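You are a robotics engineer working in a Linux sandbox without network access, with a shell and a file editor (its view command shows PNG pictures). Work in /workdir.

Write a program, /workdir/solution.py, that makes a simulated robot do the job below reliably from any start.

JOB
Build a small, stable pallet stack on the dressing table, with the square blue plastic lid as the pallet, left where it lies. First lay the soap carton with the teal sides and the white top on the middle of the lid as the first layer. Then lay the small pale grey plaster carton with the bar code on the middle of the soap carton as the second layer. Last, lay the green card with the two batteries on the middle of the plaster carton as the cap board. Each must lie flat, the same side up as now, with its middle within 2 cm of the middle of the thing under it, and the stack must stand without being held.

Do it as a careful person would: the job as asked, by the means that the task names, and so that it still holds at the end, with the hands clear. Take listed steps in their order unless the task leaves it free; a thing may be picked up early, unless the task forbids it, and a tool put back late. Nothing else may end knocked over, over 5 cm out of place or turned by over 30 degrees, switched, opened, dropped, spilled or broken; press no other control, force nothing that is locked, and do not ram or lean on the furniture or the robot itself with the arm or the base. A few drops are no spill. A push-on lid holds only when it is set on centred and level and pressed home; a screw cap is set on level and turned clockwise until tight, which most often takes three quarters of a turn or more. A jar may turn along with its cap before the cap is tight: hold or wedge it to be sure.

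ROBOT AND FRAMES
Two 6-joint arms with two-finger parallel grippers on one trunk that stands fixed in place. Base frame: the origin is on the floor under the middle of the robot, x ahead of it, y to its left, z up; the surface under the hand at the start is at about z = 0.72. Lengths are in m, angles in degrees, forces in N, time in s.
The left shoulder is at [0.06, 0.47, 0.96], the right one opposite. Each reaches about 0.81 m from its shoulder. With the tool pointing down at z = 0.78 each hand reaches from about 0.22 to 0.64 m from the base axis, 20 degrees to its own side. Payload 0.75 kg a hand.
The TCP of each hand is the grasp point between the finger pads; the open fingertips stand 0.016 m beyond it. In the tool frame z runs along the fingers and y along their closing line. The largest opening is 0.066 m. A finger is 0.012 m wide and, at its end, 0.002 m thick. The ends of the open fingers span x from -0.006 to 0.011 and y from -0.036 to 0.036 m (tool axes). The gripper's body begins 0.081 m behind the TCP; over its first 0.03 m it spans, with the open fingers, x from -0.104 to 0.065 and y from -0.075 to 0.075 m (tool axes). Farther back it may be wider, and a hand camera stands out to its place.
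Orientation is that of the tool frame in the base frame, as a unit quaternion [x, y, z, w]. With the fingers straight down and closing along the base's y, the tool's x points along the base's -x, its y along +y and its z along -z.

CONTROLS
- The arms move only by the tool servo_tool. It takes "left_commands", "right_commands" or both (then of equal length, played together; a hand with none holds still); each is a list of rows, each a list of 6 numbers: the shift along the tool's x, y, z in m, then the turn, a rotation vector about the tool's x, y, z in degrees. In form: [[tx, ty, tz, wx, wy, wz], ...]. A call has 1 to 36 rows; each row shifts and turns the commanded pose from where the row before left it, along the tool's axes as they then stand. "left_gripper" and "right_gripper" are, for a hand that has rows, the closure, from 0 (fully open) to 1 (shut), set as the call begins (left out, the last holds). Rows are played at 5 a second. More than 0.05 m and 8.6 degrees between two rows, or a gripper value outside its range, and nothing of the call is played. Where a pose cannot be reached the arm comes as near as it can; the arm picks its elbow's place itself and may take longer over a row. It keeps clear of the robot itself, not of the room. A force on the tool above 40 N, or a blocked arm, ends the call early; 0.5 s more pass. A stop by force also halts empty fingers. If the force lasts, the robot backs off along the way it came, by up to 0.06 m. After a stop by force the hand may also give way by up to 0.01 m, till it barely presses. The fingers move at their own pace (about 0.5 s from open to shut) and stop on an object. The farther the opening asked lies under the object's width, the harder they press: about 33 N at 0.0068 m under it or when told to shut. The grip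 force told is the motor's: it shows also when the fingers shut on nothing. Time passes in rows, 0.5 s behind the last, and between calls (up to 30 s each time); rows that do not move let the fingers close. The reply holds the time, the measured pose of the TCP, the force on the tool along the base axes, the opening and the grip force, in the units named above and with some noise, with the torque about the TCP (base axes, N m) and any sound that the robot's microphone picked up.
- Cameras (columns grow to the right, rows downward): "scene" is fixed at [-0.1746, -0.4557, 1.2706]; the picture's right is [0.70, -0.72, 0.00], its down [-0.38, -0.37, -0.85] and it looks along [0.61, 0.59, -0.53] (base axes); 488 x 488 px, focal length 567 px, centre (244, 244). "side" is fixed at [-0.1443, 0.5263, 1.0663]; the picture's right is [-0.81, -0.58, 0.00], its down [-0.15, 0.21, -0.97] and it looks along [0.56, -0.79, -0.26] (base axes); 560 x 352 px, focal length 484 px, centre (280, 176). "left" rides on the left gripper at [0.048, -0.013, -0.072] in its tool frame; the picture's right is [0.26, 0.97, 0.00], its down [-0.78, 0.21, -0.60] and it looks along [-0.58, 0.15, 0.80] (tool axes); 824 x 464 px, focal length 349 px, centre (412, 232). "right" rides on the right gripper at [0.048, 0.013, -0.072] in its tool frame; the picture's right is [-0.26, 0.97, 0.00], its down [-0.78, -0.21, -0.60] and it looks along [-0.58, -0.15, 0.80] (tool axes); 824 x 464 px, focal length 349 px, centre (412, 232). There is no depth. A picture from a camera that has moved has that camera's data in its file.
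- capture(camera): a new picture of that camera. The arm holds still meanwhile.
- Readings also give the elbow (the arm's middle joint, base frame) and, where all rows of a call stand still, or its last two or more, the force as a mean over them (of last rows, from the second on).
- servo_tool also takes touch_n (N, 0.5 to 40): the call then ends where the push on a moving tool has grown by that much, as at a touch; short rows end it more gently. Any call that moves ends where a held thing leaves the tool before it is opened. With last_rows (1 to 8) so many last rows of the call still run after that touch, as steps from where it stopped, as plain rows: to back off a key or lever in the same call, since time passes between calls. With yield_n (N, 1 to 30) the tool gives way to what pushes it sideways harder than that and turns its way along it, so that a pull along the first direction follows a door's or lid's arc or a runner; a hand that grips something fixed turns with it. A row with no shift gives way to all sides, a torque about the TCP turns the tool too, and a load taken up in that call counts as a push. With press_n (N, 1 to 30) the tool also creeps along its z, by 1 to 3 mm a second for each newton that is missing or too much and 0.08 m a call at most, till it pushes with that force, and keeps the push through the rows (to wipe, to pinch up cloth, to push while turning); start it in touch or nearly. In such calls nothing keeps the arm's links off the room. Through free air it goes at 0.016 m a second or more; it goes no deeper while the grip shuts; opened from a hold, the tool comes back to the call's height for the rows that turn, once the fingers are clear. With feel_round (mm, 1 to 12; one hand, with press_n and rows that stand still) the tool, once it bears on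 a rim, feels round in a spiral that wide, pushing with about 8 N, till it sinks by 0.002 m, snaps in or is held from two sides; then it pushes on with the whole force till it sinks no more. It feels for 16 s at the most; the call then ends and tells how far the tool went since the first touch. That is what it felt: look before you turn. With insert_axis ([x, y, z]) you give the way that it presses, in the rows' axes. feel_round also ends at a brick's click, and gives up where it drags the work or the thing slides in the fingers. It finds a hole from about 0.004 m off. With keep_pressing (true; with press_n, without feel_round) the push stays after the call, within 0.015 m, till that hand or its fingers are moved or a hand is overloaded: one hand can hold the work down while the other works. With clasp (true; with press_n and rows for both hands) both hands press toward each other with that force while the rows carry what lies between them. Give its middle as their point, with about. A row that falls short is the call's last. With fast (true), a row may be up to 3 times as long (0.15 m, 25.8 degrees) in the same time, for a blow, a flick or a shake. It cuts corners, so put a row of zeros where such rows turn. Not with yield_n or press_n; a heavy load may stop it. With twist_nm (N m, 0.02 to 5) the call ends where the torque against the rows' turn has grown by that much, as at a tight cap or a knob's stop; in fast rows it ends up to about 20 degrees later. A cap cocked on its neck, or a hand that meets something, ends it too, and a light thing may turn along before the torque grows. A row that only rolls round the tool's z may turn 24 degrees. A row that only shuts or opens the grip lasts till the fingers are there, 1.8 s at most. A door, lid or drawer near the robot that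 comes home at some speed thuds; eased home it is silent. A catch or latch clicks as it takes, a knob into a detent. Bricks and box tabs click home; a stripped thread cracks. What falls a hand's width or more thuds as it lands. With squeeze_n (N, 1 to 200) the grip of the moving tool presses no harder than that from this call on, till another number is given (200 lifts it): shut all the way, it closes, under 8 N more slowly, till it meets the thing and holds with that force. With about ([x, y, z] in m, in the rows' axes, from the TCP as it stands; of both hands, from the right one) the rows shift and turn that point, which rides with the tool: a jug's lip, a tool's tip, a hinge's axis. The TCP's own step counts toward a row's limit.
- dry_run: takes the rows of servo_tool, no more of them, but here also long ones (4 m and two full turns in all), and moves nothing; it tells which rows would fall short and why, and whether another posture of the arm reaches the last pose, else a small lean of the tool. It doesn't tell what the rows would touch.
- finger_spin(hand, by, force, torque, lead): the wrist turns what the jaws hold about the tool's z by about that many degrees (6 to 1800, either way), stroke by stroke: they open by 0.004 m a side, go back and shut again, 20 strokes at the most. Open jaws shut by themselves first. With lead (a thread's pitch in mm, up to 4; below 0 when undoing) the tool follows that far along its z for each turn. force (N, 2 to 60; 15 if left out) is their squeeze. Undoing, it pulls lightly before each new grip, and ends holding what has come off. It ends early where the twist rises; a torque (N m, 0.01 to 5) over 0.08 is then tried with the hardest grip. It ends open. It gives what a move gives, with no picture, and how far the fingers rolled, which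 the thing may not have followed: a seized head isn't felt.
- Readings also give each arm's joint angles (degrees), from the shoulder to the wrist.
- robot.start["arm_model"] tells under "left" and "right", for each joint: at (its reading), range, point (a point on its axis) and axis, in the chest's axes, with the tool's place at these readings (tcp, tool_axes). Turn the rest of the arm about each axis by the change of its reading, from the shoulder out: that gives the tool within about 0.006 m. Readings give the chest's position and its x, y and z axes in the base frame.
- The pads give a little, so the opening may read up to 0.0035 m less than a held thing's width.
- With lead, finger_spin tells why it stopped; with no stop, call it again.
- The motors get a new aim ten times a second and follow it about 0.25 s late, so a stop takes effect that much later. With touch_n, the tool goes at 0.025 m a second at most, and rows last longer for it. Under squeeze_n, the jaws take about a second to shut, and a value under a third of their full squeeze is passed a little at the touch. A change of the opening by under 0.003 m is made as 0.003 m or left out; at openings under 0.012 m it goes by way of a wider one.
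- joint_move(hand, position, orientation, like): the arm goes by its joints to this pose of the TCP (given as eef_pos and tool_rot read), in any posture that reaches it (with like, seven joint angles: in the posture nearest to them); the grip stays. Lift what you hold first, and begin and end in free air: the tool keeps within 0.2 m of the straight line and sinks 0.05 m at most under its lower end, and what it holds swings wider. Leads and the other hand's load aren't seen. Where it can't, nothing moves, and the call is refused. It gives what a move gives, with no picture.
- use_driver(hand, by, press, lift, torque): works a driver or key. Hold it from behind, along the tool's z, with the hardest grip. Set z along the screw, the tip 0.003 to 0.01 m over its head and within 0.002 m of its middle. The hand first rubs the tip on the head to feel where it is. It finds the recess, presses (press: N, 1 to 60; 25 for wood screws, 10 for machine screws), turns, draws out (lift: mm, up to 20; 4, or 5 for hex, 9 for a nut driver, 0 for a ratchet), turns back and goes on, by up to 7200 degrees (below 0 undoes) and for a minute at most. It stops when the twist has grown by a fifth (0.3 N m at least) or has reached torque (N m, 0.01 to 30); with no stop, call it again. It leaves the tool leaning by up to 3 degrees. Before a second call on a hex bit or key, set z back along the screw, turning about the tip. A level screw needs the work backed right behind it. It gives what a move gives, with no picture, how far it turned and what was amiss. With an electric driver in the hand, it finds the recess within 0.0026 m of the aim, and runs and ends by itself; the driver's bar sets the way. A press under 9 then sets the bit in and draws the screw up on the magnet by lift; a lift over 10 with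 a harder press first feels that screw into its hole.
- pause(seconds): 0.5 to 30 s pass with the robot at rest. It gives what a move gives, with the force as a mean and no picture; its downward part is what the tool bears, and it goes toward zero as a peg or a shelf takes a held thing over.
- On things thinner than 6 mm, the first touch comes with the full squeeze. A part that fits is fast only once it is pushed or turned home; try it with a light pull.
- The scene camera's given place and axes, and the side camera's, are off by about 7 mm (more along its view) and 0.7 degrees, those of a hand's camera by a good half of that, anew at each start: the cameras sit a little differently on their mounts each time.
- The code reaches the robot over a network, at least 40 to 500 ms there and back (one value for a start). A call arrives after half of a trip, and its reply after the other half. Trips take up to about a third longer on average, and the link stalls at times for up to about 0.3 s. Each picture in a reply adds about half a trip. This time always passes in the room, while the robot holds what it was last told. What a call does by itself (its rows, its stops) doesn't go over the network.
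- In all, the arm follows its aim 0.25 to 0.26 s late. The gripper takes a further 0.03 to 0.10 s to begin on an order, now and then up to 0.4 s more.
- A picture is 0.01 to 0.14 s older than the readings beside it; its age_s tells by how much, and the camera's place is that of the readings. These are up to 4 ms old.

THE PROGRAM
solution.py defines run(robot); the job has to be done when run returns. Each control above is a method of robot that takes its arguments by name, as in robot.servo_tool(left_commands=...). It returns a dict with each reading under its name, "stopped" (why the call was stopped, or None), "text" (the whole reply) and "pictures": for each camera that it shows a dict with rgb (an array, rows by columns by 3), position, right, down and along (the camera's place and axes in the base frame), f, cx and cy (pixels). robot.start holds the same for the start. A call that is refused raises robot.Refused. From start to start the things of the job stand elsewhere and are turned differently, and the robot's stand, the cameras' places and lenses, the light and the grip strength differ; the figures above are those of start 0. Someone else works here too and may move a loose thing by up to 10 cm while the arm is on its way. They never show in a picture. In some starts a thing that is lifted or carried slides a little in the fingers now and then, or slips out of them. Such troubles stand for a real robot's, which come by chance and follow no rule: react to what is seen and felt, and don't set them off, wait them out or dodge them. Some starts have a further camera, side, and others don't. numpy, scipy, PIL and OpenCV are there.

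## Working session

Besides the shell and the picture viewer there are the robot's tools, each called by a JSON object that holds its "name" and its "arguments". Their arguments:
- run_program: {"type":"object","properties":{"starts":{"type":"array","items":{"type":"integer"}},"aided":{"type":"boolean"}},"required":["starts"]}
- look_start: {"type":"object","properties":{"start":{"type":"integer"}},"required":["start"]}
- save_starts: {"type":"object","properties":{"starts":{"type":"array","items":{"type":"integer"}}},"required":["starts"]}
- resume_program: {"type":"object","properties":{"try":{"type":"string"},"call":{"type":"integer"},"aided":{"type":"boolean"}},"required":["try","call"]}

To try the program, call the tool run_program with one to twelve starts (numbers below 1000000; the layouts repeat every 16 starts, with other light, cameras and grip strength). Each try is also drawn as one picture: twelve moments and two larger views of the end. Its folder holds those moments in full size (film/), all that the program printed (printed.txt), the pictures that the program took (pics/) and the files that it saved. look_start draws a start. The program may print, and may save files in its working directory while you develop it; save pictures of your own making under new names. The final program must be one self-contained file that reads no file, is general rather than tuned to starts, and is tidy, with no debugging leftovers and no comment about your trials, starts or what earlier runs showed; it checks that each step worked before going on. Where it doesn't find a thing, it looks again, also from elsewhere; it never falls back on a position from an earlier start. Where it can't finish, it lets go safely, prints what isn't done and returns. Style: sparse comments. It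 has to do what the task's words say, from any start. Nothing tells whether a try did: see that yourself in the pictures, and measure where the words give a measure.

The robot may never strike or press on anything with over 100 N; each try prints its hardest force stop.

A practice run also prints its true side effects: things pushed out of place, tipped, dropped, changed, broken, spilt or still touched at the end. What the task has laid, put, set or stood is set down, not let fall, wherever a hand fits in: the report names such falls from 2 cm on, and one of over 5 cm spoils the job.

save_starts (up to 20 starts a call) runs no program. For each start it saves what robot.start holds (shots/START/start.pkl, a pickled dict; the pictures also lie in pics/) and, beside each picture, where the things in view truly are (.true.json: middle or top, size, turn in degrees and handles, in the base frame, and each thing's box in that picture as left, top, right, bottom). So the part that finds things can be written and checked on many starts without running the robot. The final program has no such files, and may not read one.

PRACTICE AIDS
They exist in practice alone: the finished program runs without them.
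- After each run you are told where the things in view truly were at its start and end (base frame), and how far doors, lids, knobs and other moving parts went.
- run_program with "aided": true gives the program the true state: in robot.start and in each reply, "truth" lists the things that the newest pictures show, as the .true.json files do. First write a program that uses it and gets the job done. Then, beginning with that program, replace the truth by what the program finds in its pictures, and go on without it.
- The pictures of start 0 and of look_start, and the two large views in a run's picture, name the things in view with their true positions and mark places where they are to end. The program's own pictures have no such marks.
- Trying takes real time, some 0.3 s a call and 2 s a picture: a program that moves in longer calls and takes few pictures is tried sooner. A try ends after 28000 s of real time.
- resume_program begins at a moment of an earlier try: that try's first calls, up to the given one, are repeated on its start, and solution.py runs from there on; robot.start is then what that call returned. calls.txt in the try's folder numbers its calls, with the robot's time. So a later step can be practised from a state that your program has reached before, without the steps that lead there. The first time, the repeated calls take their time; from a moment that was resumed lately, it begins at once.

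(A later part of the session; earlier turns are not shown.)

```bash
cd /workdir; ls; ls dev dev/src runs; cat dev/build.sh; wc -l dev/src/*.py dev/dbg.py
```

```text
__pycache__
dev
pics
runs
shots
solution.py
start0
dev:
aided1.py
build.sh
data.py
dbg.py
err.pkl
fcal.py
final.py
fing.py
kin.py
lag.py
lc.pkl
left.png
m.py
mont.py
o.png
ov.py
q.pkl
raw.py
replay.py
right.png
sc0.png
sc1.png
show.py
side.png
src
summ.py
t1.py
t10.py
t11.py
t12.py
t13.py
t2.py
t3.py
t4.py
t5.py
t6.py
t7.py
t8.py
t9.py
tr.py
vis.py

dev/src:
p1_geometry.py
p2_vision.py
p3_arm.py
p4_world.py
p5_plan.py
p6_job.py

runs:
002_start0
003_start0
004_start1
005_start16
005_start18
005_start19
005_start20
005_start21
005_start22
005_start24
005_start29
#!/bin/bash
cd /workdir
cat dev/src/p?_*.py > dev/final.py
if [ "$1" = final ]; then cp dev/final.py solution.py; else cat dev/final.py dev/dbg.py > solution.py; fi
python3 -m py_compile solution.py && wc -l dev/final.py
   90 dev/src/p1_geometry.py
  373 dev/src/p2_vision.py
  123 dev/src/p3_arm.py
  239 dev/src/p4_world.py
  161 dev/src/p5_plan.py
  274 dev/src/p6_job.py
   71 dev/dbg.py
 1331 total
```

```bash
cd /workdir; cat dev/src/p1_geometry.py dev/src/p2_vision.py
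```

```text
"""Stacks the soap carton, the plaster carton and the battery card on the blue lid."""
import contextlib
import copy
import itertools
from collections import namedtuple

import cv2
import numpy as np
from numpy.linalg import inv, norm
from scipy.linalg import block_diag
from scipy.spatial.transform import Rotation as Rot

TABLE = 0.72
OPEN = 0.066
UP = np.array([0.0, 0.0, 1.0])
STACK = ["lid", "soap", "plaster", "card"]


# Geometry

def pose(R=np.eye(3), p=(0, 0, 0)):
    T = np.tile(np.eye(4), np.broadcast_shapes(np.shape(R)[:-2], np.shape(p)[:-1]) + (1, 1))
    T[..., :3, :3], T[..., :3, 3] = R, p
    return T


def turn(axes, *angles):
    angles = np.stack(np.broadcast_arrays(*angles), -1)
    return Rot.from_euler(axes, angles.reshape(-1, len(axes)), degrees=True).as_matrix().reshape(*angles.shape[:-1], 3, 3)


def flat(p, yaw):
    return pose(turn("Z", yaw), p)


def down(p, yaw, tilt=0, lean=0):
    """A tool pose with the fingers down, tilted forward about their closing line."""
    return pose(turn("ZYX", yaw, -np.asarray(tilt), lean) @ np.diag([-1, 1, -1]), p)


def shifted(T, offset):
    return pose(p=offset) @ T


def backed(T, distance, aside=0):
    return T @ pose(p=(aside, 0, -distance))


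def yaw_of(T):
    return np.degrees(np.arctan2(T[..., 1, 0] - T[..., 0, 1], T[..., 0, 0] + T[..., 1, 1]))


def tilt_of(T):
    return np.degrees(np.arccos(np.clip(T[2, 2], -1, 1)))


def rotation_between(A, B):
    return Rot.from_matrix(B[:3, :3] @ A[:3, :3].T).as_rotvec()


def differ(A, B, distance, angle):
    return norm(A[:3, 3] - B[:3, 3]) > distance or norm(rotation_between(A, B)) > np.radians(angle)


def nudged(T, step, point):
    """T turned about a point and shifted, by a step of (shift, rotation vector)."""
    R = Rot.from_rotvec(step[..., 3:].reshape(-1, 3)).as_matrix().reshape(*step.shape[:-1], 3, 3)
    return pose(R, point + step[..., :3]) @ shifted(T, -point)


def apply(T, P):
    return np.asarray(P) @ np.swapaxes(T[..., :3, :3], -1, -2) + T[..., None, :3, 3]


def block(*spans):
    return np.array(list(itertools.product(*(np.linspace(*span) for span in spans))))


def wrap(angle, period=360):
    return (angle + period / 2) % period - period / 2


def ramp(x, start, end):
    return np.clip((x - start) / (end - start), 0, 1)


def variances(shift, height, tilt, yaw):
    return np.diag([shift, shift, height, *np.radians([tilt, tilt, yaw])]) ** 2


# Models of the things

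# Colour change across an edge, outward, in (brightness, green - red, blue - green).
ANY, DARKER, LIGHTER = (0, 0, 0), (-1, 0, 0), (1, 0, 0)
LESS_GREEN, LESS_BLUE = (0, -0.85, 0.5), (-0.3, -0.8, -0.5)
TO_GREEN, TO_VIOLET = (-0.5, 0.6, -0.6), (-0.6, -0.35, 0.7)


class Shape:
    """Edges and coloured patches of a thing; the origin is the middle of its underside."""

    def __init__(self, size, period=360, crisp=1.0, bevel=0.0005):
        self.size, self.period, self.crisp, self.bevel = np.array(size), period, crisp, bevel
        self.handle = np.zeros(3)
        self.height, self.radius, self.middle = size[2], norm(size[:2]) / 2, UP * size[2] / 2
        self.hull = block((-0.5, 0.5, 2), (-0.5, 0.5, 2), (0, 1, 2)) * size
        self.edges, self.patches = [], []

    def edge(self, points, face, other, change=ANY, weight=1.0):
        self.edges.append((points, np.gradient(points, axis=0), face, other, change, weight))

    def line(self, a, b, *style):
        count = max(3, round(norm(np.subtract(b, a)) / 0.007))
        self.edge(np.linspace(a, b, 2 * count + 1)[1::2], *style)

    def patch(self, colour, middle, u, v, weight=1.0):
        points = [middle + np.array([a, b]) @ [u, v] for a in np.linspace(-1, 1, 5) for b in np.linspace(-1, 1, 4)]
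        self.patches.append((colour, np.array(points), np.cross(u, v), weight))

    def finish(self):
        points, tangents, faces, others, change, weight = zip(*self.edges)
        self.group = np.repeat(np.arange(len(points)), [len(p) for p in points])
        self.member = np.eye(len(points), dtype=np.float32)[self.group]
        self.points, self.tangents = np.vstack(points), np.vstack(tangents)
        self.faces = np.array([faces, others], float)[:, self.group]
        self.change, self.weight = np.array(change, float), np.array(weight)[self.group]
        return self

    def centre(self, T):
        return apply(T, [self.middle])[0]

    def distance(self, T, points):
        return norm(np.maximum(abs(apply(inv(T), points) - self.middle) - self.size / 2, 0), axis=-1)


def sides(length, width):
    corners = np.array([[1, -1, 0], [1, 1, 0], [-1, 1, 0], [-1, -1, 0]]) * [length / 2, width / 2, 0]
    normals = np.array([[1, 0, 0], [0, 1, 0], [-1, 0, 0], [0, -1, 0]])
    return zip(corners, np.roll(corners, -1, 0), normals, np.roll(normals, -1, 0))


def carton(size, top, side, change):
    s, rise = Shape(size, 180, 0.95), UP * size[2]
    for a, b, normal, following in sides(*size[:2]):
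        s.line(a + rise, b + rise, normal, normal, DARKER)
        s.line(a + rise, b + rise, -normal, -normal, change)
        s.line(a, b, normal, -UP, ANY, 0.6)
        s.line(b, b + rise, normal, following, ANY, 0.5)
        s.patch(side, (a + b + rise) / 2, 0.42 * (b - a), 0.3 * rise, 0.7)
    s.patch(top, rise, (0.44 * size[0], 0, 0), (0, 0.42 * size[1], 0))
    return s.finish()


def food_lid():
    s = Shape((0.106, 0.106, 0.009), 90, 0.85)
    for part in range(12):
        ray = turn("Z", 30 * part + np.linspace(-12, 12, 5))[:, :, 0]
        ring = ray / norm(ray, 4.8, axis=1, keepdims=True)
        out = np.cross(ring[-1] - ring[0], UP)
        s.edge(0.053 * ring + 0.008 * UP, -out, -out, LESS_BLUE)
        s.edge(0.053 * ring + 0.001 * UP, out, out, LESS_BLUE)
        s.edge(0.045 * ring + 0.008 * UP, UP, UP, LIGHTER, 0.3)
    s.patch("blue", 0.008 * UP, (0.043, 0, 0), (0, 0.043, 0))
    return s.finish()


def battery_card():
    s, board, blister = Shape((0.106, 0.056, 0.016), 360, 0.75), 0.001 * UP, np.array([0.02, 0.003, 0])
    for inset, *style in ((0, LESS_GREEN, 1), (0.006, DARKER, 0.3), (0.008, LIGHTER, 0.3)):
        for a, b, normal, _ in sides(0.106 - inset, 0.056 - inset):
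            for p, q in [(a, a + (0, 0.009, 0)), (b - (0, 0.006, 0), b)] if normal[0] > 0 else [(a, b)]:
                s.line(p + board, q + board, UP, UP, *style)
    for side in (-1, 1):
        band, flank = blister + (0.01, side * 0.0073, 0.015), blister + (0, side * 0.0175, 0.0135)
        s.line(band - (0, 0.004, 0), band + (0, 0.004, 0), UP, UP, TO_VIOLET)
        facing, reach = (0, -side, 0.15), np.array([side * 0.021, 0, 0])
        s.line(flank + reach, flank - reach, facing, facing, TO_GREEN, 0.3)
    s.line(blister + (-0.0285, 0.012, 0.002), blister + (-0.0285, -0.012, 0.002), (-1, 0, 0), (-1, 0, 0), TO_GREEN)
    s.patch("green", board - (0.032, 0, 0), (0.018, 0, 0), (0, 0.026, 0))
    s.patch("pale", blister + (-0.007, 0, 0.012), (0.015, 0, 0), (0, 0.011, 0), 2.0)
    s.handle, s.hull = blister, np.vstack([s.hull[::2], blister + Shape((0.056, 0.033, 0.016)).hull])
    return s.finish()


SHAPES = {
    "lid": food_lid(),
    "soap": carton((0.088, 0.052, 0.035), "teal top", "teal", ANY),
    "plaster": carton((0.060, 0.047, 0.018), "print", "black", DARKER),
    "card": battery_card(),
}
MAIN_COLOUR = {"lid": "blue", "soap": "teal top", "plaster": "print", "card": "green"}


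def finger_outlines(gap):
    """For each finger, in the tool frame: a point up its back, its heel, its toe, a point up its front."""
    for side in (-1, 1):
        heel, toe = np.array([[0.0083, side * (gap / 2 + 0.0018), 0.0163], [-0.0016, side * gap / 2, 0.0163]])
        yield heel + (0.0062, side * 0.0124, -0.03), heel, toe, toe + (-0.0104, side * 0.0028, -0.03)


def hand_parts(gap):
    """Points on the fingers, the rail, the camera, the housing and the wrist, in the tool frame."""
    fingers = [np.array([(x, side * (gap / 2 + y), 0.016 - up) for up in (0, 0.01, 0.02, 0.035, 0.05, 0.07)
                         for x in (-0.006 - 0.3 * up, 0.011 + 0.2 * up) for y in (0.001, 0.003 + min(0.41 * up, 0.022))])
               for side in (-1, 1)]
    return *fingers, *(block(x, y, (*z, 2)) for x, y, z in (
        ((-0.035, 0.035, 4), (-0.072, 0.072, 7), (-0.075, -0.11)), ((0.04, 0.065, 2), (-0.02, 0.02, 3), (-0.066, -0.1)),
        ((-0.115, -0.035, 4), (-0.042, 0.042, 4), (-0.09, -0.145)), ((-0.03, 0.03, 2), (-0.035, 0.035, 2), (-0.11, -0.22))))


# Fitting the models to pictures

CELL = 0.004
GRID = np.stack(np.meshgrid(np.arange(0.08, 0.8, CELL), np.arange(-0.68, 0.56, CELL), TABLE, indexing="ij"), -1)[:, :, 0]
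WORKSPACE = (abs(GRID[..., 0] - 0.43) < 0.22) & (abs(GRID[..., 1] + 0.06) < 0.5)
TRACKED, FOUND = 0.6, 0.78
Fit = namedtuple("Fit", "T information shown quality")


def camera_pose(picture):
    axes = np.transpose([picture["right"], picture["down"], picture["along"]])
    return pose(Rot.from_matrix(axes).as_matrix(), picture["position"])


def sample(image, uv):
    return cv2.remap(image, np.ascontiguousarray(uv, np.float32), None, cv2.INTER_LINEAR)


class View:
    """A picture, with the camera's pose T in the frame in which things are measured."""

    def __init__(self, camera, picture):
        self.camera, self.T, self.f = camera, camera_pose(picture), picture["f"]
        self.centre = np.array([picture["cx"], picture["cy"]]) - 0.5
        r, g, b = np.moveaxis(picture["rgb"].astype(np.float32), 2, 0)
        self.colours = np.dstack([(r + g + b) / 3, g - r, b - g])
        self.valid = np.pad(np.ones_like(r[3:-3, 3:-3]), 3)
        self.gradients, self.classes = {}, self.classify()

    def classify(self):
        light, gr, bg = np.moveaxis(cv2.GaussianBlur(self.colours, (0, 0), 0.8), 2, 0)
        hue, strength = np.degrees(np.arctan2(bg, gr)), np.hypot(gr, bg) / (light + 40)
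        tinted, grey = ramp(strength, 0.06, 0.14), ramp(strength, 0.22, 0.12)
        glare = ramp(light, 190, 235) * ramp(gr, -10, -2)
        teal = tinted * ramp(hue, -30, -15) * ramp(hue, 42, 28)
        blue = ramp(strength, 0.1, 0.22) * ramp(hue + 20 * ramp(light, 150, 200), -5, 10) * ramp(hue, 65, 50)
        return {
            "blue": np.maximum(blue * ramp(light, 50, 90), 0.7 * glare),
            "teal": teal,
            "teal top": np.maximum(teal, 0.8 * glare),
            "green": np.maximum(tinted * ramp(hue, -62, -52) * ramp(hue, -12, -24), 0.7 * glare),
            "pale": ramp(strength, 0.3, 0.18) * ramp(light, 80, 130),
            "print": grey * ramp(light, 55, 95),
            "black": ramp(light, 75, 45),
            "washed out": cv2.erode(ramp(light, 180, 220), np.ones((5, 5))),
        }

    def across(self, blur, uv, normal):
        blur = float(2 ** np.clip(np.round(np.log2(blur)), 0, 4)) if blur > 0.9 else 0.8
        if blur not in self.gradients:
            smooth = cv2.GaussianBlur(self.colours, (0, 0), blur) * np.float32(np.hypot(blur, 1) * 2.5 / 8)
            self.gradients[blur] = cv2.Sobel(smooth, -1, 1, 0), cv2.Sobel(smooth, -1, 0, 1)
        gx, gy = self.gradients[blur]
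        return sample(gx, uv) * normal[..., :1] + sample(gy, uv) * normal[..., 1:]

    def project(self, Q):
        return Q[..., :2] / np.maximum(Q[..., 2:], 0.005) * self.f + self.centre

    def pixels(self, points):
        return self.project(apply(inv(self.T), points))

    def pixel_size(self, point):
        return max(apply(inv(self.T), [point])[0, 2], 0.03) / self.f

    def from_above(self, image, height):
        return sample(image, self.pixels(GRID + height * UP))

    def hide(self, points, margin=4):
        Q = apply(inv(self.T), points)
        if Q[:, 2].max() > 0.02:
            hull = cv2.convexHull(np.clip(self.project(Q), -5000, 5000).astype(np.int32))
            cv2.fillConvexPoly(self.valid, hull, 0)
            cv2.polylines(self.valid, [hull], True, 0, 2 * int(margin))

    def without(self, hulls):
        other = copy.copy(self)
        other.valid = self.valid.copy()
        for points in hulls:
            other.hide(points)
        return other


def outline(view, shape, poses):
    """Pixels, outward normals, weights and facing of the edge samples for each pose."""
    C = (inv(view.T) @ poses).astype(np.float32)
    R = np.swapaxes(C[:, :3, :3], 1, 2)
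    Q = shape.points.astype(np.float32) @ R + C[:, None, :3, 3]
    D = shape.tangents.astype(np.float32) @ R
    depth = np.maximum(Q[..., 2:], 0.005)
    along = (D[..., :2] - Q[..., :2] / depth * D[..., 2:]) / depth * view.f
    length = np.hypot(along[..., 0], along[..., 1]) + 1e-6
    eye = -(R @ C[:, :3, 3:])[..., 0]
    facing = np.maximum(*(eye @ F.T - (F * shape.points).sum(1) for F in shape.faces)) > 0
    normal = np.stack([-along[..., 1], along[..., 0]], -1) / length[..., None]
    return view.project(Q), normal, np.sqrt(length) * shape.weight, facing


def colour_match(view, shape, poses, unseen=0.4):
    C, good, total = inv(view.T) @ poses, 1e-9, 1e-9
    for name, points, normal, weight in shape.patches:
        Q = apply(C, points)
        area = weight * np.maximum(-((C[:, :3, :3] @ normal) * Q[:, 0]).sum(1), 0) / norm(Q[:, 0], axis=1)
        uv = view.project(Q)
        seen = sample(view.valid, uv)
        good = good + area * (seen * sample(view.classes[name], uv) + unseen * (1 - seen) * 0.5).mean(1)
        total = total + area * (seen + unseen * (1 - seen)).mean(1)
    return good / total


def match(view, shape, poses, blur):
    """How well each pose fits the picture, blurred by so many pixels."""
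    uv, normal, weight, facing = outline(view, shape, poses)
    seen = facing * sample(view.valid, uv)
    mean = shape.member.T @ (view.across(blur, uv, normal) * seen[..., None]) / (seen @ shape.member + 0.5)[..., None]
    step = np.where(shape.change.any(1), np.maximum((mean * shape.change).sum(2), 0), norm(mean, axis=2))
    gain = (((seen * weight) @ shape.member) * (step / (step + 20) - 0.3)).sum(1)
    return (0.3 + gain / (facing * weight + 1e-9).sum(1)) * (0.25 + 0.75 * colour_match(view, shape, poses, 1))


def climb(view, shape, T, doubt, rounds, count):
    """Cross-entropy search for the best match near T."""
    random, centre = np.random.default_rng(0), shape.centre(T)
    sight = (centre - view.T[:3, 3]) / norm(centre - view.T[:3, 3])
    mean, cov, prior = np.zeros(6), doubt, inv(doubt)
    for _ in range(rounds):
        sideways = np.trace(cov[:3, :3]) - sight @ cov[:3, :3] @ sight + 0.3 * shape.radius ** 2 * np.trace(cov[3:, 3:])
        steps = mean + random.standard_normal((count, 6)) @ np.linalg.cholesky(cov + 1e-14 * np.eye(6)).T
        steps[0] = mean
        blur = max(0.32 * np.sqrt(sideways), 0.8 * shape.bevel) / view.pixel_size(centre)
        score = match(view, shape, nudged(T, steps, centre), blur)
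        best = steps[np.argsort(0.004 * (steps @ prior * steps).sum(1) - score)[:count // 12]]
        mean, cov = best[:count // 25].mean(0), 0.8 * np.cov(best.T) + 0.2 * cov
    return nudged(T, mean, centre)


def edge_offsets(view, shape, T, reach, unit):
    """How far each edge sample lies from the edge that the picture shows, and how clear that edge is."""
    uv, normal, weight, facing = (a[0] for a in outline(view, shape, T[None]))
    offsets = np.arange(-reach, reach + 0.1, 0.25)
    strip = uv[:, None] + unit * offsets[:, None] * normal[:, None]
    seen = facing & (sample(view.valid, strip).min(1) > 0.5)
    slope = view.across(0.8 * unit, strip, normal[:, None]) * seen[:, None, None]
    mean = shape.member.T @ (slope * np.exp(-2 * (offsets / reach) ** 2)[:, None]).sum(1)
    way = np.where(shape.change.any(1)[:, None], shape.change, mean / (norm(mean, axis=1)[:, None] + 1e-6))
    response = (slope * way[shape.group][:, None]).sum(2)
    peak = np.clip(response.argmax(1), 1, len(offsets) - 2)
    a, b, c = (response[np.arange(len(uv)), peak + i] for i in (-1, 0, 1))
    shift = offsets[peak] + 0.25 * np.clip(0.5 * (a - c) / np.minimum(a - 2 * b + c, -1e-6), -1, 1)
    clear = seen * (b >= a) * (b >= c) * ramp(b, 4, 20)
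    washed_out = sample(view.classes["washed out"], uv[None])[0] * (shape.weight < 0.5) * (1 - clear)
    return normal, shift, clear, seen * weight * (1 - washed_out)


def shown(view, shape, poses):
    uv, _, weight, facing = outline(view, shape, poses)
    return (facing * weight * sample(view.valid, uv)).sum(1) / (facing * weight + 1e-9).sum(1)


def fit(view, shape, guess, doubt, rounds=7, count=350):
    """The pose near the guess that fits the picture best, polished by least squares on its edges."""
    T, prior = climb(view, shape, guess, doubt, rounds, count), inv(2 * doubt)
    unit = max(1, shape.bevel / view.pixel_size(shape.centre(T)))
    for reach in (3, 2.5, 2, 2, 2):
        normal, shift, clear, _ = edge_offsets(view, shape, T, reach, unit)
        centre, step = shape.centre(T), np.zeros(6)
        probes = view.pixels(apply(nudged(T, 1e-4 * np.eye(6), centre), shape.points))
        J = ((probes - view.pixels(apply(T, shape.points))) * normal).sum(2).T / (1e-4 * unit)
        pull = prior @ np.r_[shape.centre(guess) - centre, rotation_between(T, guess)]
        for _ in range(4):
            weighted = J.T * clear * shape.weight / (1 + ((shift - J @ step) / 0.7) ** 2)
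            step = np.linalg.solve(weighted @ J + prior, weighted @ shift + pull)
        T = nudged(T, step, centre)
    _, shift, clear, weight = edge_offsets(view, shape, T, 3, unit)
    edges = (weight * np.sqrt(clear) * (abs(shift) < 1.1)).sum() / (weight.sum() + 1e-9)
    quality = edges / shape.crisp * (0.4 + 0.6 * np.mean(colour_match(view, shape, T[None], 0.05)))
    return Fit(T, weighted @ J, shown(view, shape, T[None])[0], quality)


def best_fit(view, shape, starts):
    """Tries (guess, doubt) pairs until one fits well."""
    best = None
    for guess, doubt in starts:
        found = fit(view, shape, guess, doubt)
        if found.shown < 0.2:
            found = found._replace(quality=0)
        if best is None or found.quality > best.quality + 0.02:
            best = found
        if best.quality > FOUND + 0.05:
            break
    return best


def search(view, name, height, where):
    """Fits for a thing that lies level at some height, anywhere in a region of the table."""
    shape = SHAPES[name]
    top, size = height + shape.patches[-1][1][0, 2], shape.size[1] / 2 / CELL
    found = view.from_above(view.classes[MAIN_COLOUR[name]] * view.valid, top)
    (xx, xy), (_, yy) = map(np.gradient, np.gradient(cv2.GaussianBlur(found, (0, 0), 0.8 * size)))
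    blob = where * size ** 2 * (-xx - yy - np.hypot(xx - yy, 2 * xy))
    span = np.linspace(-1, 1, 7) * (0.03 if name == "card" else 0.015)
    x, y, yaw = np.reshape(np.meshgrid(span, span, np.arange(0, shape.period, 12)), (3, -1))
    around, guesses = flat(np.c_[x, y, 0 * x + height], yaw), []
    while len(guesses) < 24 and blob.max() > 0.06:
        point = GRID[np.unravel_index(blob.argmax(), blob.shape)]
        blob[norm(GRID - point, axis=2) < 0.022] = 0
        poses = shifted(around, point)
        poses = poses[np.argsort(-colour_match(view, shape, poses, 1))[:400]]
        score = match(view, shape, poses, 0.003 / view.pixel_size(point))
        guesses.append((score.max(), poses[score.argmax()]))
    guesses.sort(key=lambda guess: -guess[0])
    return [fit(view, shape, T, variances(0.007, 0.005, 2.5, 8)) for _, T in guesses[:4]]


def bare_table(view, among):
    """The cells that look like the table between the things and join up with it."""
    smooth = cv2.GaussianBlur(view.colours, (0, 0), 1.2)
    light = smooth[..., :1] + 25
    top = view.from_above(np.dstack([np.log(light), 2 * smooth[..., 1:] / light]), 0)
    seen = view.from_above(view.valid, 0) > 0.99
    if (seen & among).sum() < 200:
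        return np.zeros_like(seen)
    off = top - np.median(top[seen & among], axis=0)
    even = norm(cv2.morphologyEx(top, cv2.MORPH_GRADIENT, np.ones((3, 3))), axis=2) < 0.2
    alike = seen & even & (norm(off[..., 1:], axis=2) < 0.2) & (abs(off[..., 0] - 0.1) < 0.75)
    labels = cv2.connectedComponents(cv2.morphologyEx(np.uint8(alike), cv2.MORPH_OPEN, np.ones((5, 5))), connectivity=4)[1]
    return np.isin(labels, labels[among]) & (labels > 0)


def cells(points):
    return (points[..., 1::-1] - GRID[0, 0, 1::-1]) / CELL


def enclosed(points):
    mask = np.zeros(GRID.shape[:2], np.uint8)
    return cv2.fillConvexPoly(mask, cv2.convexHull(np.int32(np.round(cells(points)))), 1) > 0


def inside_by(mask):
    """The signed distance of each cell from the mask's border."""
    return CELL * np.subtract(*(cv2.distanceTransform(np.uint8(m), cv2.DIST_L2, 5) for m in (mask, ~mask)))


def fit_fingers(view, mount, gap):
    """The hand camera's pose in the tool frame, from where the fingers stand in its picture."""
    shape, view = Shape((0.05, 0.05, 0), bevel=0), view.without([])
    shape.middle, view.T = mount[:3, 3] + 0.001 * mount[:3, 2], mount
    for (back, heel, toe, front), order in zip(finger_outlines(gap), (-1, 1)):
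        for a, b, count in ((back, heel, 12), ((heel[0], *toe[1:]), toe, 6), (toe, front, 12)):
            shape.edge(np.linspace(a, b, count + 2)[1:-1][::order], -UP, -UP, LIGHTER)
    found = fit(view, shape.finish(), np.eye(4), variances(0.004, 0.005, 0.2, 0.2), 10, 600)
    return inv(found.T) @ mount, found.quality
```

```bash
cd /workdir; cat dev/src/p3_arm.py dev/src/p4_world.py
```

```text
# Arms

# How far each joint's command has to lead it, going down and going up, in degrees.
LEAD = np.array([[-0.18, -1.95, -0.4, -0.2, -0.4, -0.25], [0.17, 0.63, 0.6, 0.2, 0.1, 0.2]])
SMALLEST_STEP = np.array([0.06, 0.06, 0.1, 0.15, 0.15, 0.3])


class Arm:
    """Kinematics and motion of one arm. Its poses are those that the motors read."""

    def __init__(self, robot, name):
        self.robot, self.name, self.side = robot, name, 1 if name == "left" else -1
        model = robot.start["arm_model"][name]
        points = np.array(model["point"])
        self.shoulder = points[1] + robot.start["chest position"]
        self.links = norm(np.diff([*points[1::2], model["tcp"]], axis=0), axis=1)
        self.lead = LEAD.copy()
        self.take(robot.start)
        self.sent = self.aimed = self.joints(self.T)

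    def take(self, reply):
        self.T = pose(Rot.from_quat(reply[self.name + "_tool_rot"]).as_matrix(), reply[self.name + "_eef_pos"])
        self.gap = reply[self.name + "_finger_gap"]

    def wrist(self, T):
        return T[..., :3, 3] - self.links[2] * T[..., :3, 2] - self.shoulder

    def joints(self, T):
        (upper, fore, _), (x, y, z) = self.links, np.moveaxis(self.wrist(T), -1, 0)
        reach = np.clip(norm([x, y, z], axis=0), 0.1, upper + fore - 0.009)
        shoulder = np.arccos(np.clip(z / reach, -1, 1)) - np.arccos((upper ** 2 + reach ** 2 - fore ** 2) / (2 * upper * reach))
        elbow = np.arccos((reach ** 2 - upper ** 2 - fore ** 2) / (2 * upper * fore))
        waist, shoulder, elbow = np.degrees([np.arctan2(y, x), shoulder, elbow])
        R = np.swapaxes(turn("ZY", waist, shoulder + elbow), -1, -2) @ T[..., :3, :3]
        twist, pitch, roll = np.degrees([np.arctan2(R[..., 1, 2], R[..., 0, 2]), np.arccos(np.clip(R[..., 2, 2], -1, 1)),
                                         np.arctan2(R[..., 2, 1], -R[..., 2, 0])])
        return np.stack([waist, shoulder, elbow, twist, pitch, roll], -1)

    def chain(self, q):
        """The poses of the elbow, the wrist and the tool."""
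        waist, shoulder, bend, *hand = np.moveaxis(q, -1, 0)
        elbow = backed(pose(turn("ZY", waist, shoulder), self.shoulder), -self.links[0])
        wrist = backed(elbow @ pose(turn("Y", bend)), -self.links[1])
        return elbow, wrist, backed(wrist @ pose(turn("ZYZ", *hand)), -self.links[2])

    def errors(self, T):
        """How the tool's true pose moves with the arm's errors: a shift, and a turn about each joint."""
        _, wrist, tool = self.chain(self.joints(T))
        fore, hand = wrist[..., :3, 2], tool[..., :3, 2]
        basis = np.zeros(T.shape[:-2] + (6, 8))
        basis[..., :3, :3] = np.eye(3)
        basis[..., 3:, 3:] = np.stack([UP + 0 * fore, wrist[..., :3, 1], fore, np.cross(fore, hand), hand], -1)
        return basis

    def strain(self, T):
        """Grows towards the limits of the arm and is infinite beyond them."""
        _, shoulder, _, _, pitch, roll = np.moveaxis(self.joints(T), -1, 0)
        reach = norm(self.wrist(T), axis=-1) - self.links[:2].sum()
        near = np.array([ramp(reach, -0.05, -0.018), ramp(reach, -0.36, -0.41), ramp(shoulder, 68, 78),
                         ramp(pitch, 40, 25), ramp(pitch, 105, 120), ramp(abs(roll), 90, 163)])
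        return np.where(near.max(0) < 1, (near ** 2).sum(0), np.inf)

    def path(self, A, B, step=0.02):
        """Poses along a straight line, turning the way that the wrist can."""
        ends = []
        for T in (A, B):
            yaw, pitch, lean = Rot.from_matrix(T[:3, :3] @ np.diag([-1, 1, -1])).as_euler("ZYX", degrees=True)
            waist = self.joints(T)[0]
            ends.append([*T[:3, 3], waist + wrap(yaw - waist), -pitch, lean])
        change = np.diff(ends, axis=0)[0]
        between = np.linspace(*ends, int(max(norm(change[:3]) / step, abs(change[3:]).max() / 5)) + 2)[1:]
        return down(between[:, :3], *between[:, 3:].T)

    def play(self, aims, **options):
        """Sends joint aims as rows. Returns whether all of them were played."""
        rows, last = [], self.chain(self.sent)[2]
        for start, end in zip([self.sent, *aims], aims):
            for q in np.linspace(start, end, int(abs(end - start) @ [0.3, 0.3, 0.2, 0.13, 0.13, 0.13]) + 2)[1:]:
                step = inv(last) @ self.chain(q)[2]
                rows.append(np.r_[step[:3, 3], Rot.from_matrix(step[:3, :3]).as_rotvec(degrees=True)].round(7).tolist())
                last = last @ step
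        for first in range(0, len(rows), 36):
            reply = self.robot.servo_tool(**{self.name + "_commands": rows[first:first + 36]}, **options)
            self.take(reply)
            if reply["stopped"]:
                self.sent = self.aimed = self.joints(self.T)
                return False
        self.sent = aims[-1]
        return True

    def follow(self, poses, free=True):
        """Moves through poses, leading each joint by its friction, which is learnt in free air."""
        q, aims, way = self.joints(self.T) if free else self.aimed, [self.sent], np.full(6, -1)
        for target in np.clip(self.joints(poses), (-170, -80, 0, -170, 10, -171), (170, 80, 160, 170, 124, 171)):
            moving = abs(target - q) > SMALLEST_STEP
            way, q = np.where(moving, target > q, way), np.where(moving, target, q)
            aims.append(np.where(moving, target + self.lead[way, range(6)], aims[-1]))
        self.aimed = q
        if not self.play(aims[1:]):
            return False
        if free:
            lead = self.sent - self.joints(self.T)
            self.lead = np.where(way == [[0], [1]], np.clip(lead, LEAD - 1.2, LEAD + 1.2), self.lead)
        return True

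    def go(self, *stops, step=0.02):
        return self.follow(np.vstack([self.path(A, B, step) for A, B in zip([self.T, *stops], stops)]))

    def settle(self, T, tolerance=0.0012, step=0.012):
        for _ in range(4):
            if not self.go(T, step=step):
                return False
            if not differ(self.T, T, tolerance, 1.5):
                break
        return not differ(self.T, T, 0.005, 4)

    def relax(self):
        self.play([self.joints(self.T) + self.lead.mean(0)])

    def grip(self, gap, **options):
        self.play([self.sent] * 2, **{self.name + "_gripper": float(1 - gap / OPEN)}, **options)


# What is where

FIT_NOISE = variances(0.0006, 0.0008, 0.4, 0.4)


class World:
    """A Kalman filter over the poses of the things and the errors of the cameras and the arms."""

    def __init__(self, robot, arms):
        self.robot, self.arms = robot, arms
        self.fixed = [camera for camera in ("scene", "side") if camera in robot.start["pictures"]]
        doubts = {name: variances(0.008, 0.008, 0.7, 0.7) for name in STACK + self.fixed}
        doubts |= {hand: np.diag([0.005, 0.005, 0.005, *np.radians([1, 1.5, 3, 3, 3])]) ** 2 for hand in arms}
        ends = np.cumsum([len(doubt) for doubt in doubts.values()])
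        self.slot = {name: slice(end - len(doubt), end) for (name, doubt), end in zip(doubts.items(), ends)}
        self.x, self.P = np.zeros(ends[-1]), block_diag(*doubts.values())
        self.T, self.missing = {}, set(STACK)
        self.nominal = {hand: inv(arm.T) @ camera_pose(robot.start["pictures"][hand]) for hand, arm in arms.items()}
        self.mount = {hand: (mount, 0) for hand, mount in self.nominal.items()}
        self.last = {hand: arm.T for hand, arm in arms.items()}
        self.held = self.holder = self.hold = None
        self.ground = self.free = self.room = None

    def tool(self, arm):
        return nudged(arm.T, arm.errors(arm.T) @ self.x[self.slot[arm.name]], arm.T[:3, 3])

    def reading(self, arm, T):
        """What the motors must read for the tool truly to be at T."""
        guess = T
        for _ in range(2):
            guess = nudged(T, -arm.errors(guess) @ self.x[self.slot[arm.name]], T[..., :3, 3])
        return guess

    def loosen(self, name, doubt):
        self.P[self.slot[name], self.slot[name]] += doubt

    def beneath(self, name, T):
        """The highest thing that lies under the middle of this one at T."""
        under = [other for other, U in self.lying(name)
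                 if U[2, 3] < T[2, 3] and SHAPES[other].distance(U, [[*T[:2, 3], U[2, 3]]])[0] < 0.008]
        return max(under, key=lambda other: self.T[other][2, 3], default=None)

    def top(self, name):
        return self.T[name][2, 3] + SHAPES[name].height if name else TABLE

    def lying(self, *but):
        return [(name, T) for name, T in self.T.items() if name not in (*but, self.held)]

    def put(self, name, T, doubt):
        """Starts afresh for a thing that has come to rest about at T."""
        shape, slot = SHAPES[name], self.slot[name]
        yaw = yaw_of(self.T.get(name, T))
        crowded = any(SHAPES[other].distance(U, apply(T, shape.points)).min() < 0.003 for other, U in self.lying(name))
        self.T[name] = flat([*T[:2, 3], self.top(self.beneath(name, T))], yaw + wrap(yaw_of(T) - yaw, shape.period))
        self.P[slot], self.P[:, slot] = 0, 0
        self.loosen(name, variances(doubt, 0.002, 2.5, 1000 * doubt) if crowded else variances(doubt, 0.0005, 0.3, 1000 * doubt))
        self.missing.discard(name)

    def view(self, camera, picture):
        view = View(camera, picture)
        view.base, view.basis, view.mount, view.seen = view.T, np.eye(6), np.eye(4), {}
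        if camera in self.arms:
            self.prepare_hand(view, self.arms[camera])
        view.T = self.eye(view)
        for arm in self.arms.values():
            if arm.name != camera:
                elbow, wrist, _ = arm.chain(arm.joints(arm.T))
                cube = block(*[(-0.028, 0.028, 2)] * 3)
                for part in (*(apply(self.tool(arm), points) for points in hand_parts(arm.gap)),
                             np.vstack([apply(elbow, cube), apply(wrist, cube)]),
                             np.vstack([apply(elbow, cube), arm.shoulder + cube])):
                    view.hide(part)
        return view

    def prepare_hand(self, view, arm):
        view.base = view.T @ inv(self.nominal[arm.name])
        view.basis = arm.errors(view.base)
        if self.mount[arm.name][1] < 0.9 and self.holder is not arm:
            found = fit_fingers(view, self.nominal[arm.name], arm.gap)
            if found[1] > self.mount[arm.name][1]:
                self.loosen(arm.name, np.diag([*(found[0] - self.mount[arm.name][0])[:3, 3], 0, 0, 0, 0, 0]) ** 2)
                self.mount[arm.name] = found
        view.T = view.mount = self.mount[arm.name][0]
        for back, heel, toe, front in finger_outlines(arm.gap):
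            view.hide([heel, toe, heel + 2 * (back - heel), toe + 2.4 * (front - toe), back + (0.014, 0, -0.02),
                       back + (0.014, np.sign(back[1]) * 0.06, -0.04)])
        before, self.last[arm.name] = self.last[arm.name], view.base
        way = norm(view.base[:3, 3] - before[:3, 3]) + 0.1 * norm(rotation_between(before, view.base))
        self.loosen(arm.name, (way + 0.005) * np.diag([0.005, 0.005, 0.005, *np.radians([0.5, 0.5, 0.8, 0.8, 0.8])]) ** 2)

    def eye(self, view):
        return nudged(view.base, view.basis @ self.x[self.slot[view.camera]], view.base[:3, 3]) @ view.mount

    def clear_view(self, view, name, centre=None):
        """The view with the things masked that may hide this one."""
        view.T, hulls = self.eye(view), []
        for other, T in self.T.items():
            middle = SHAPES[other].centre(T)
            if other == name or other in self.missing:
                continue
            if centre is None or other == self.held:
                hides = name not in self.T or other == self.held or self.beneath(name, self.T[name]) != other
            elif norm(middle[:2] - centre[:2]) < 0.05:
                hides = middle[2] > centre[2]
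            else:
                hides = norm(middle - view.T[:3, 3]) < norm(centre - view.T[:3, 3])
            if hides:
                hulls.append(apply(T, SHAPES[other].hull))
        return view.without(hulls)

    def jacobian(self, view, name):
        lever = np.eye(6)
        lever[:3, 3:] = np.cross(np.eye(3), SHAPES[name].centre(self.T[name]) - view.base[:3, 3]).T
        H = np.zeros((6, len(self.x)))
        H[:, self.slot[name]], H[:, self.slot[view.camera]] = np.eye(6), -lever @ view.basis
        return H

    def update(self, view, name, found):
        """Takes in a fit, unless it is too far from what was expected."""
        shape, T, H = SHAPES[name], self.T[name], self.jacobian(view, name)
        surprise = np.r_[shape.centre(found.T) - shape.centre(T), rotation_between(T, found.T)]
        S = H @ self.P @ H.T + 4 * inv(found.information + np.eye(6)) + FIT_NOISE
        if surprise @ np.linalg.solve(S, surprise) > 30:
            return False
        gain = np.linalg.solve(S, H @ self.P).T
        self.x += gain @ surprise
        self.P -= gain @ S @ gain.T
        for other, U in self.T.items():
            self.T[other] = nudged(U, self.x[self.slot[other]], SHAPES[other].centre(U))
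            self.x[self.slot[other]] = 0
        self.missing.discard(name)
        return True

    def track(self, view, name):
        """True if the thing is where it should be, False if it is not, None if the view can't tell."""
        shape, T = SHAPES[name], self.T[name]
        centre = shape.centre(T)
        view = self.clear_view(view, name, centre)
        share = shown(view, shape, T[None])[0]
        if share < 0.2:
            return None
        self.loosen(name, variances(0.0003, 0, 0, 0.2))
        H = self.jacobian(view, name)
        doubt = 2 * H @ self.P @ H.T + variances(0.0015, 0.0015, 0.7, 1)
        found = best_fit(view, shape, [(T, doubt), (T, doubt / 9)])
        if found.quality < FOUND and share > 0.45:
            wide = best_fit(view, shape, [(T, doubt + variances(d, 0.002, 1.5, 1000 * d)) for d in (0.005, 0.012)])
            found = wide if wide.quality > max(found.quality + 0.1, FOUND) else found
        if found.quality > (TRACKED if found.shown > 0.45 else FOUND):
            if self.update(view, name, found):
                return True
            if found.quality > FOUND and found.shown > 0.45:
                self.loosen(name, variances(0.01, 0.001, 1, 10))
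                return self.update(view, name, found) or None
        return False if share > 0.5 and found.quality < TRACKED else None

    def find(self, view, name, near=0.16):
        """Searches the view for a thing, on the table and on the other things."""
        clear = self.clear_view(view, name)
        where = WORKSPACE & (norm(GRID[..., :2] - self.T[name][:2, 3], axis=2) < near) if name in self.T else WORKSPACE
        fits = search(clear, name, 0, where)
        if name in self.T and name != "lid":
            for other, T in self.lying(name):
                on_top = norm(GRID[..., :2] - T[:2, 3], axis=2) < SHAPES[other].radius
                if STACK.index(other) < STACK.index(name) and other not in self.missing:
                    uncovered = view.without([apply(self.T[self.held], SHAPES[self.held].hull)] if self.held else [])
                    fits += search(uncovered, name, self.top(other) - TABLE, where & on_top)
        best = max((f for f in fits if f.shown > 0.55), key=lambda f: f.quality * f.shown ** 0.2, default=None)
        if best and best.quality > FOUND:
            self.put(name, best.T, 0.03)
            view.seen[name] = self.track(view, name) or None
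        return bool(view.seen.get(name))

    def feel(self, view):
        """Measures how the held thing sits in the fingers."""
        view, shape = view.without([]), SHAPES[self.held]
        view.T = view.mount
        doubts = [np.diag([slide, 0.0006, slide, *np.radians([1, 1000 * slide, 1])]) ** 2 for slide in (0.0007, 0.002)]
        best = best_fit(view, shape, [(self.hold, doubt) for doubt in doubts])
        if best.quality < FOUND:
            x, z, swing = block((-0.02, 0.02, 27), (-0.006, 0.024, 21), (-0.6, 0.6, 25)).T
            poses = nudged(self.hold, np.c_[x, 0 * x, z, 0 * x, swing, 0 * x], np.zeros(3))
            score = match(view, shape, poses, 8) - 0.05 * (swing ** 2 + 1000 * (x ** 2 + z ** 2))
            slid = best_fit(view, shape, [(T, doubts[1]) for T in poses[np.argsort(-score)[:16:4]]])
            best = slid if slid.quality > max(best.quality + 0.1, TRACKED + 0.05) else best
        if best.quality > TRACKED:
            self.hold = best.T
            return True
        return None

    def look(self, camera, picture=None):
        view = self.view(camera, picture or self.robot.capture(camera=camera)["pictures"][camera])
        if self.held:
            if camera == self.holder.name:
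                view.seen[self.held] = self.feel(view)
            self.T[self.held] = self.tool(self.holder) @ self.hold
        for name in sorted(dict(self.lying()), key=lambda name: (name in self.missing, -self.T[name][2, 3])):
            if self.held:
                self.T[self.held] = self.tool(self.holder) @ self.hold
            view.seen[name] = self.track(view, name)
        if self.ground is not None and any(view.seen.get(name) for name, _ in self.lying()):
            self.map_table([view])
        return view

    def map_table(self, views):
        """Keeps up where the table is known to be clear of the other things on it."""
        hulls = [apply(T, SHAPES[name].hull) for name, T in self.T.items()]
        if self.ground is None:
            corners = np.vstack(hulls)
            self.ground = enclosed(corners)
            self.free = enclosed(np.vstack([corners, corners * (0, 1, 1) + (0, 0.1, 0), corners * (0, 1, 1) - (0, 0.1, 0)]))
            self.free |= GRID[..., 0] < corners[:, 0].min() + 0.04
        for view in views:
            view.T = self.eye(view)
            self.free |= bare_table(view.without(hulls), self.ground)
        self.room = inside_by(cv2.morphologyEx(np.uint8(self.free), cv2.MORPH_CLOSE, np.ones((5, 5))) > 0)

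    def room_at(self, points):
        """How far points are from the clutter, seen from above."""
        if self.room is None:
            return np.ones(points.shape[:-1])
        column, row = np.moveaxis(np.clip(np.round(cells(points)), 0, np.array(self.room.shape[::-1]) - 1).astype(int), -1, 0)
        return self.room[row, column]

    def take(self, arm, name):
        """The jaws have shut on a thing, which centres it and squares it up between them."""
        T = inv(self.tool(arm)) @ self.T[name]
        across = T[:3, abs(T[1, :2]).argmax()]
        handle = apply(T, [SHAPES[name].handle + SHAPES[name].middle])[0]
        squared = nudged(T, np.r_[0, -handle[1], 0, np.cross(across, (0, np.sign(across[1]), 0))], handle)
        self.held, self.holder, self.hold = name, arm, squared

    def release(self):
        name, T = self.held, self.tool(self.holder) @ self.hold
        self.held = self.holder = self.hold = None
        self.T[name] = T
        self.put(name, T, 0.004)
```

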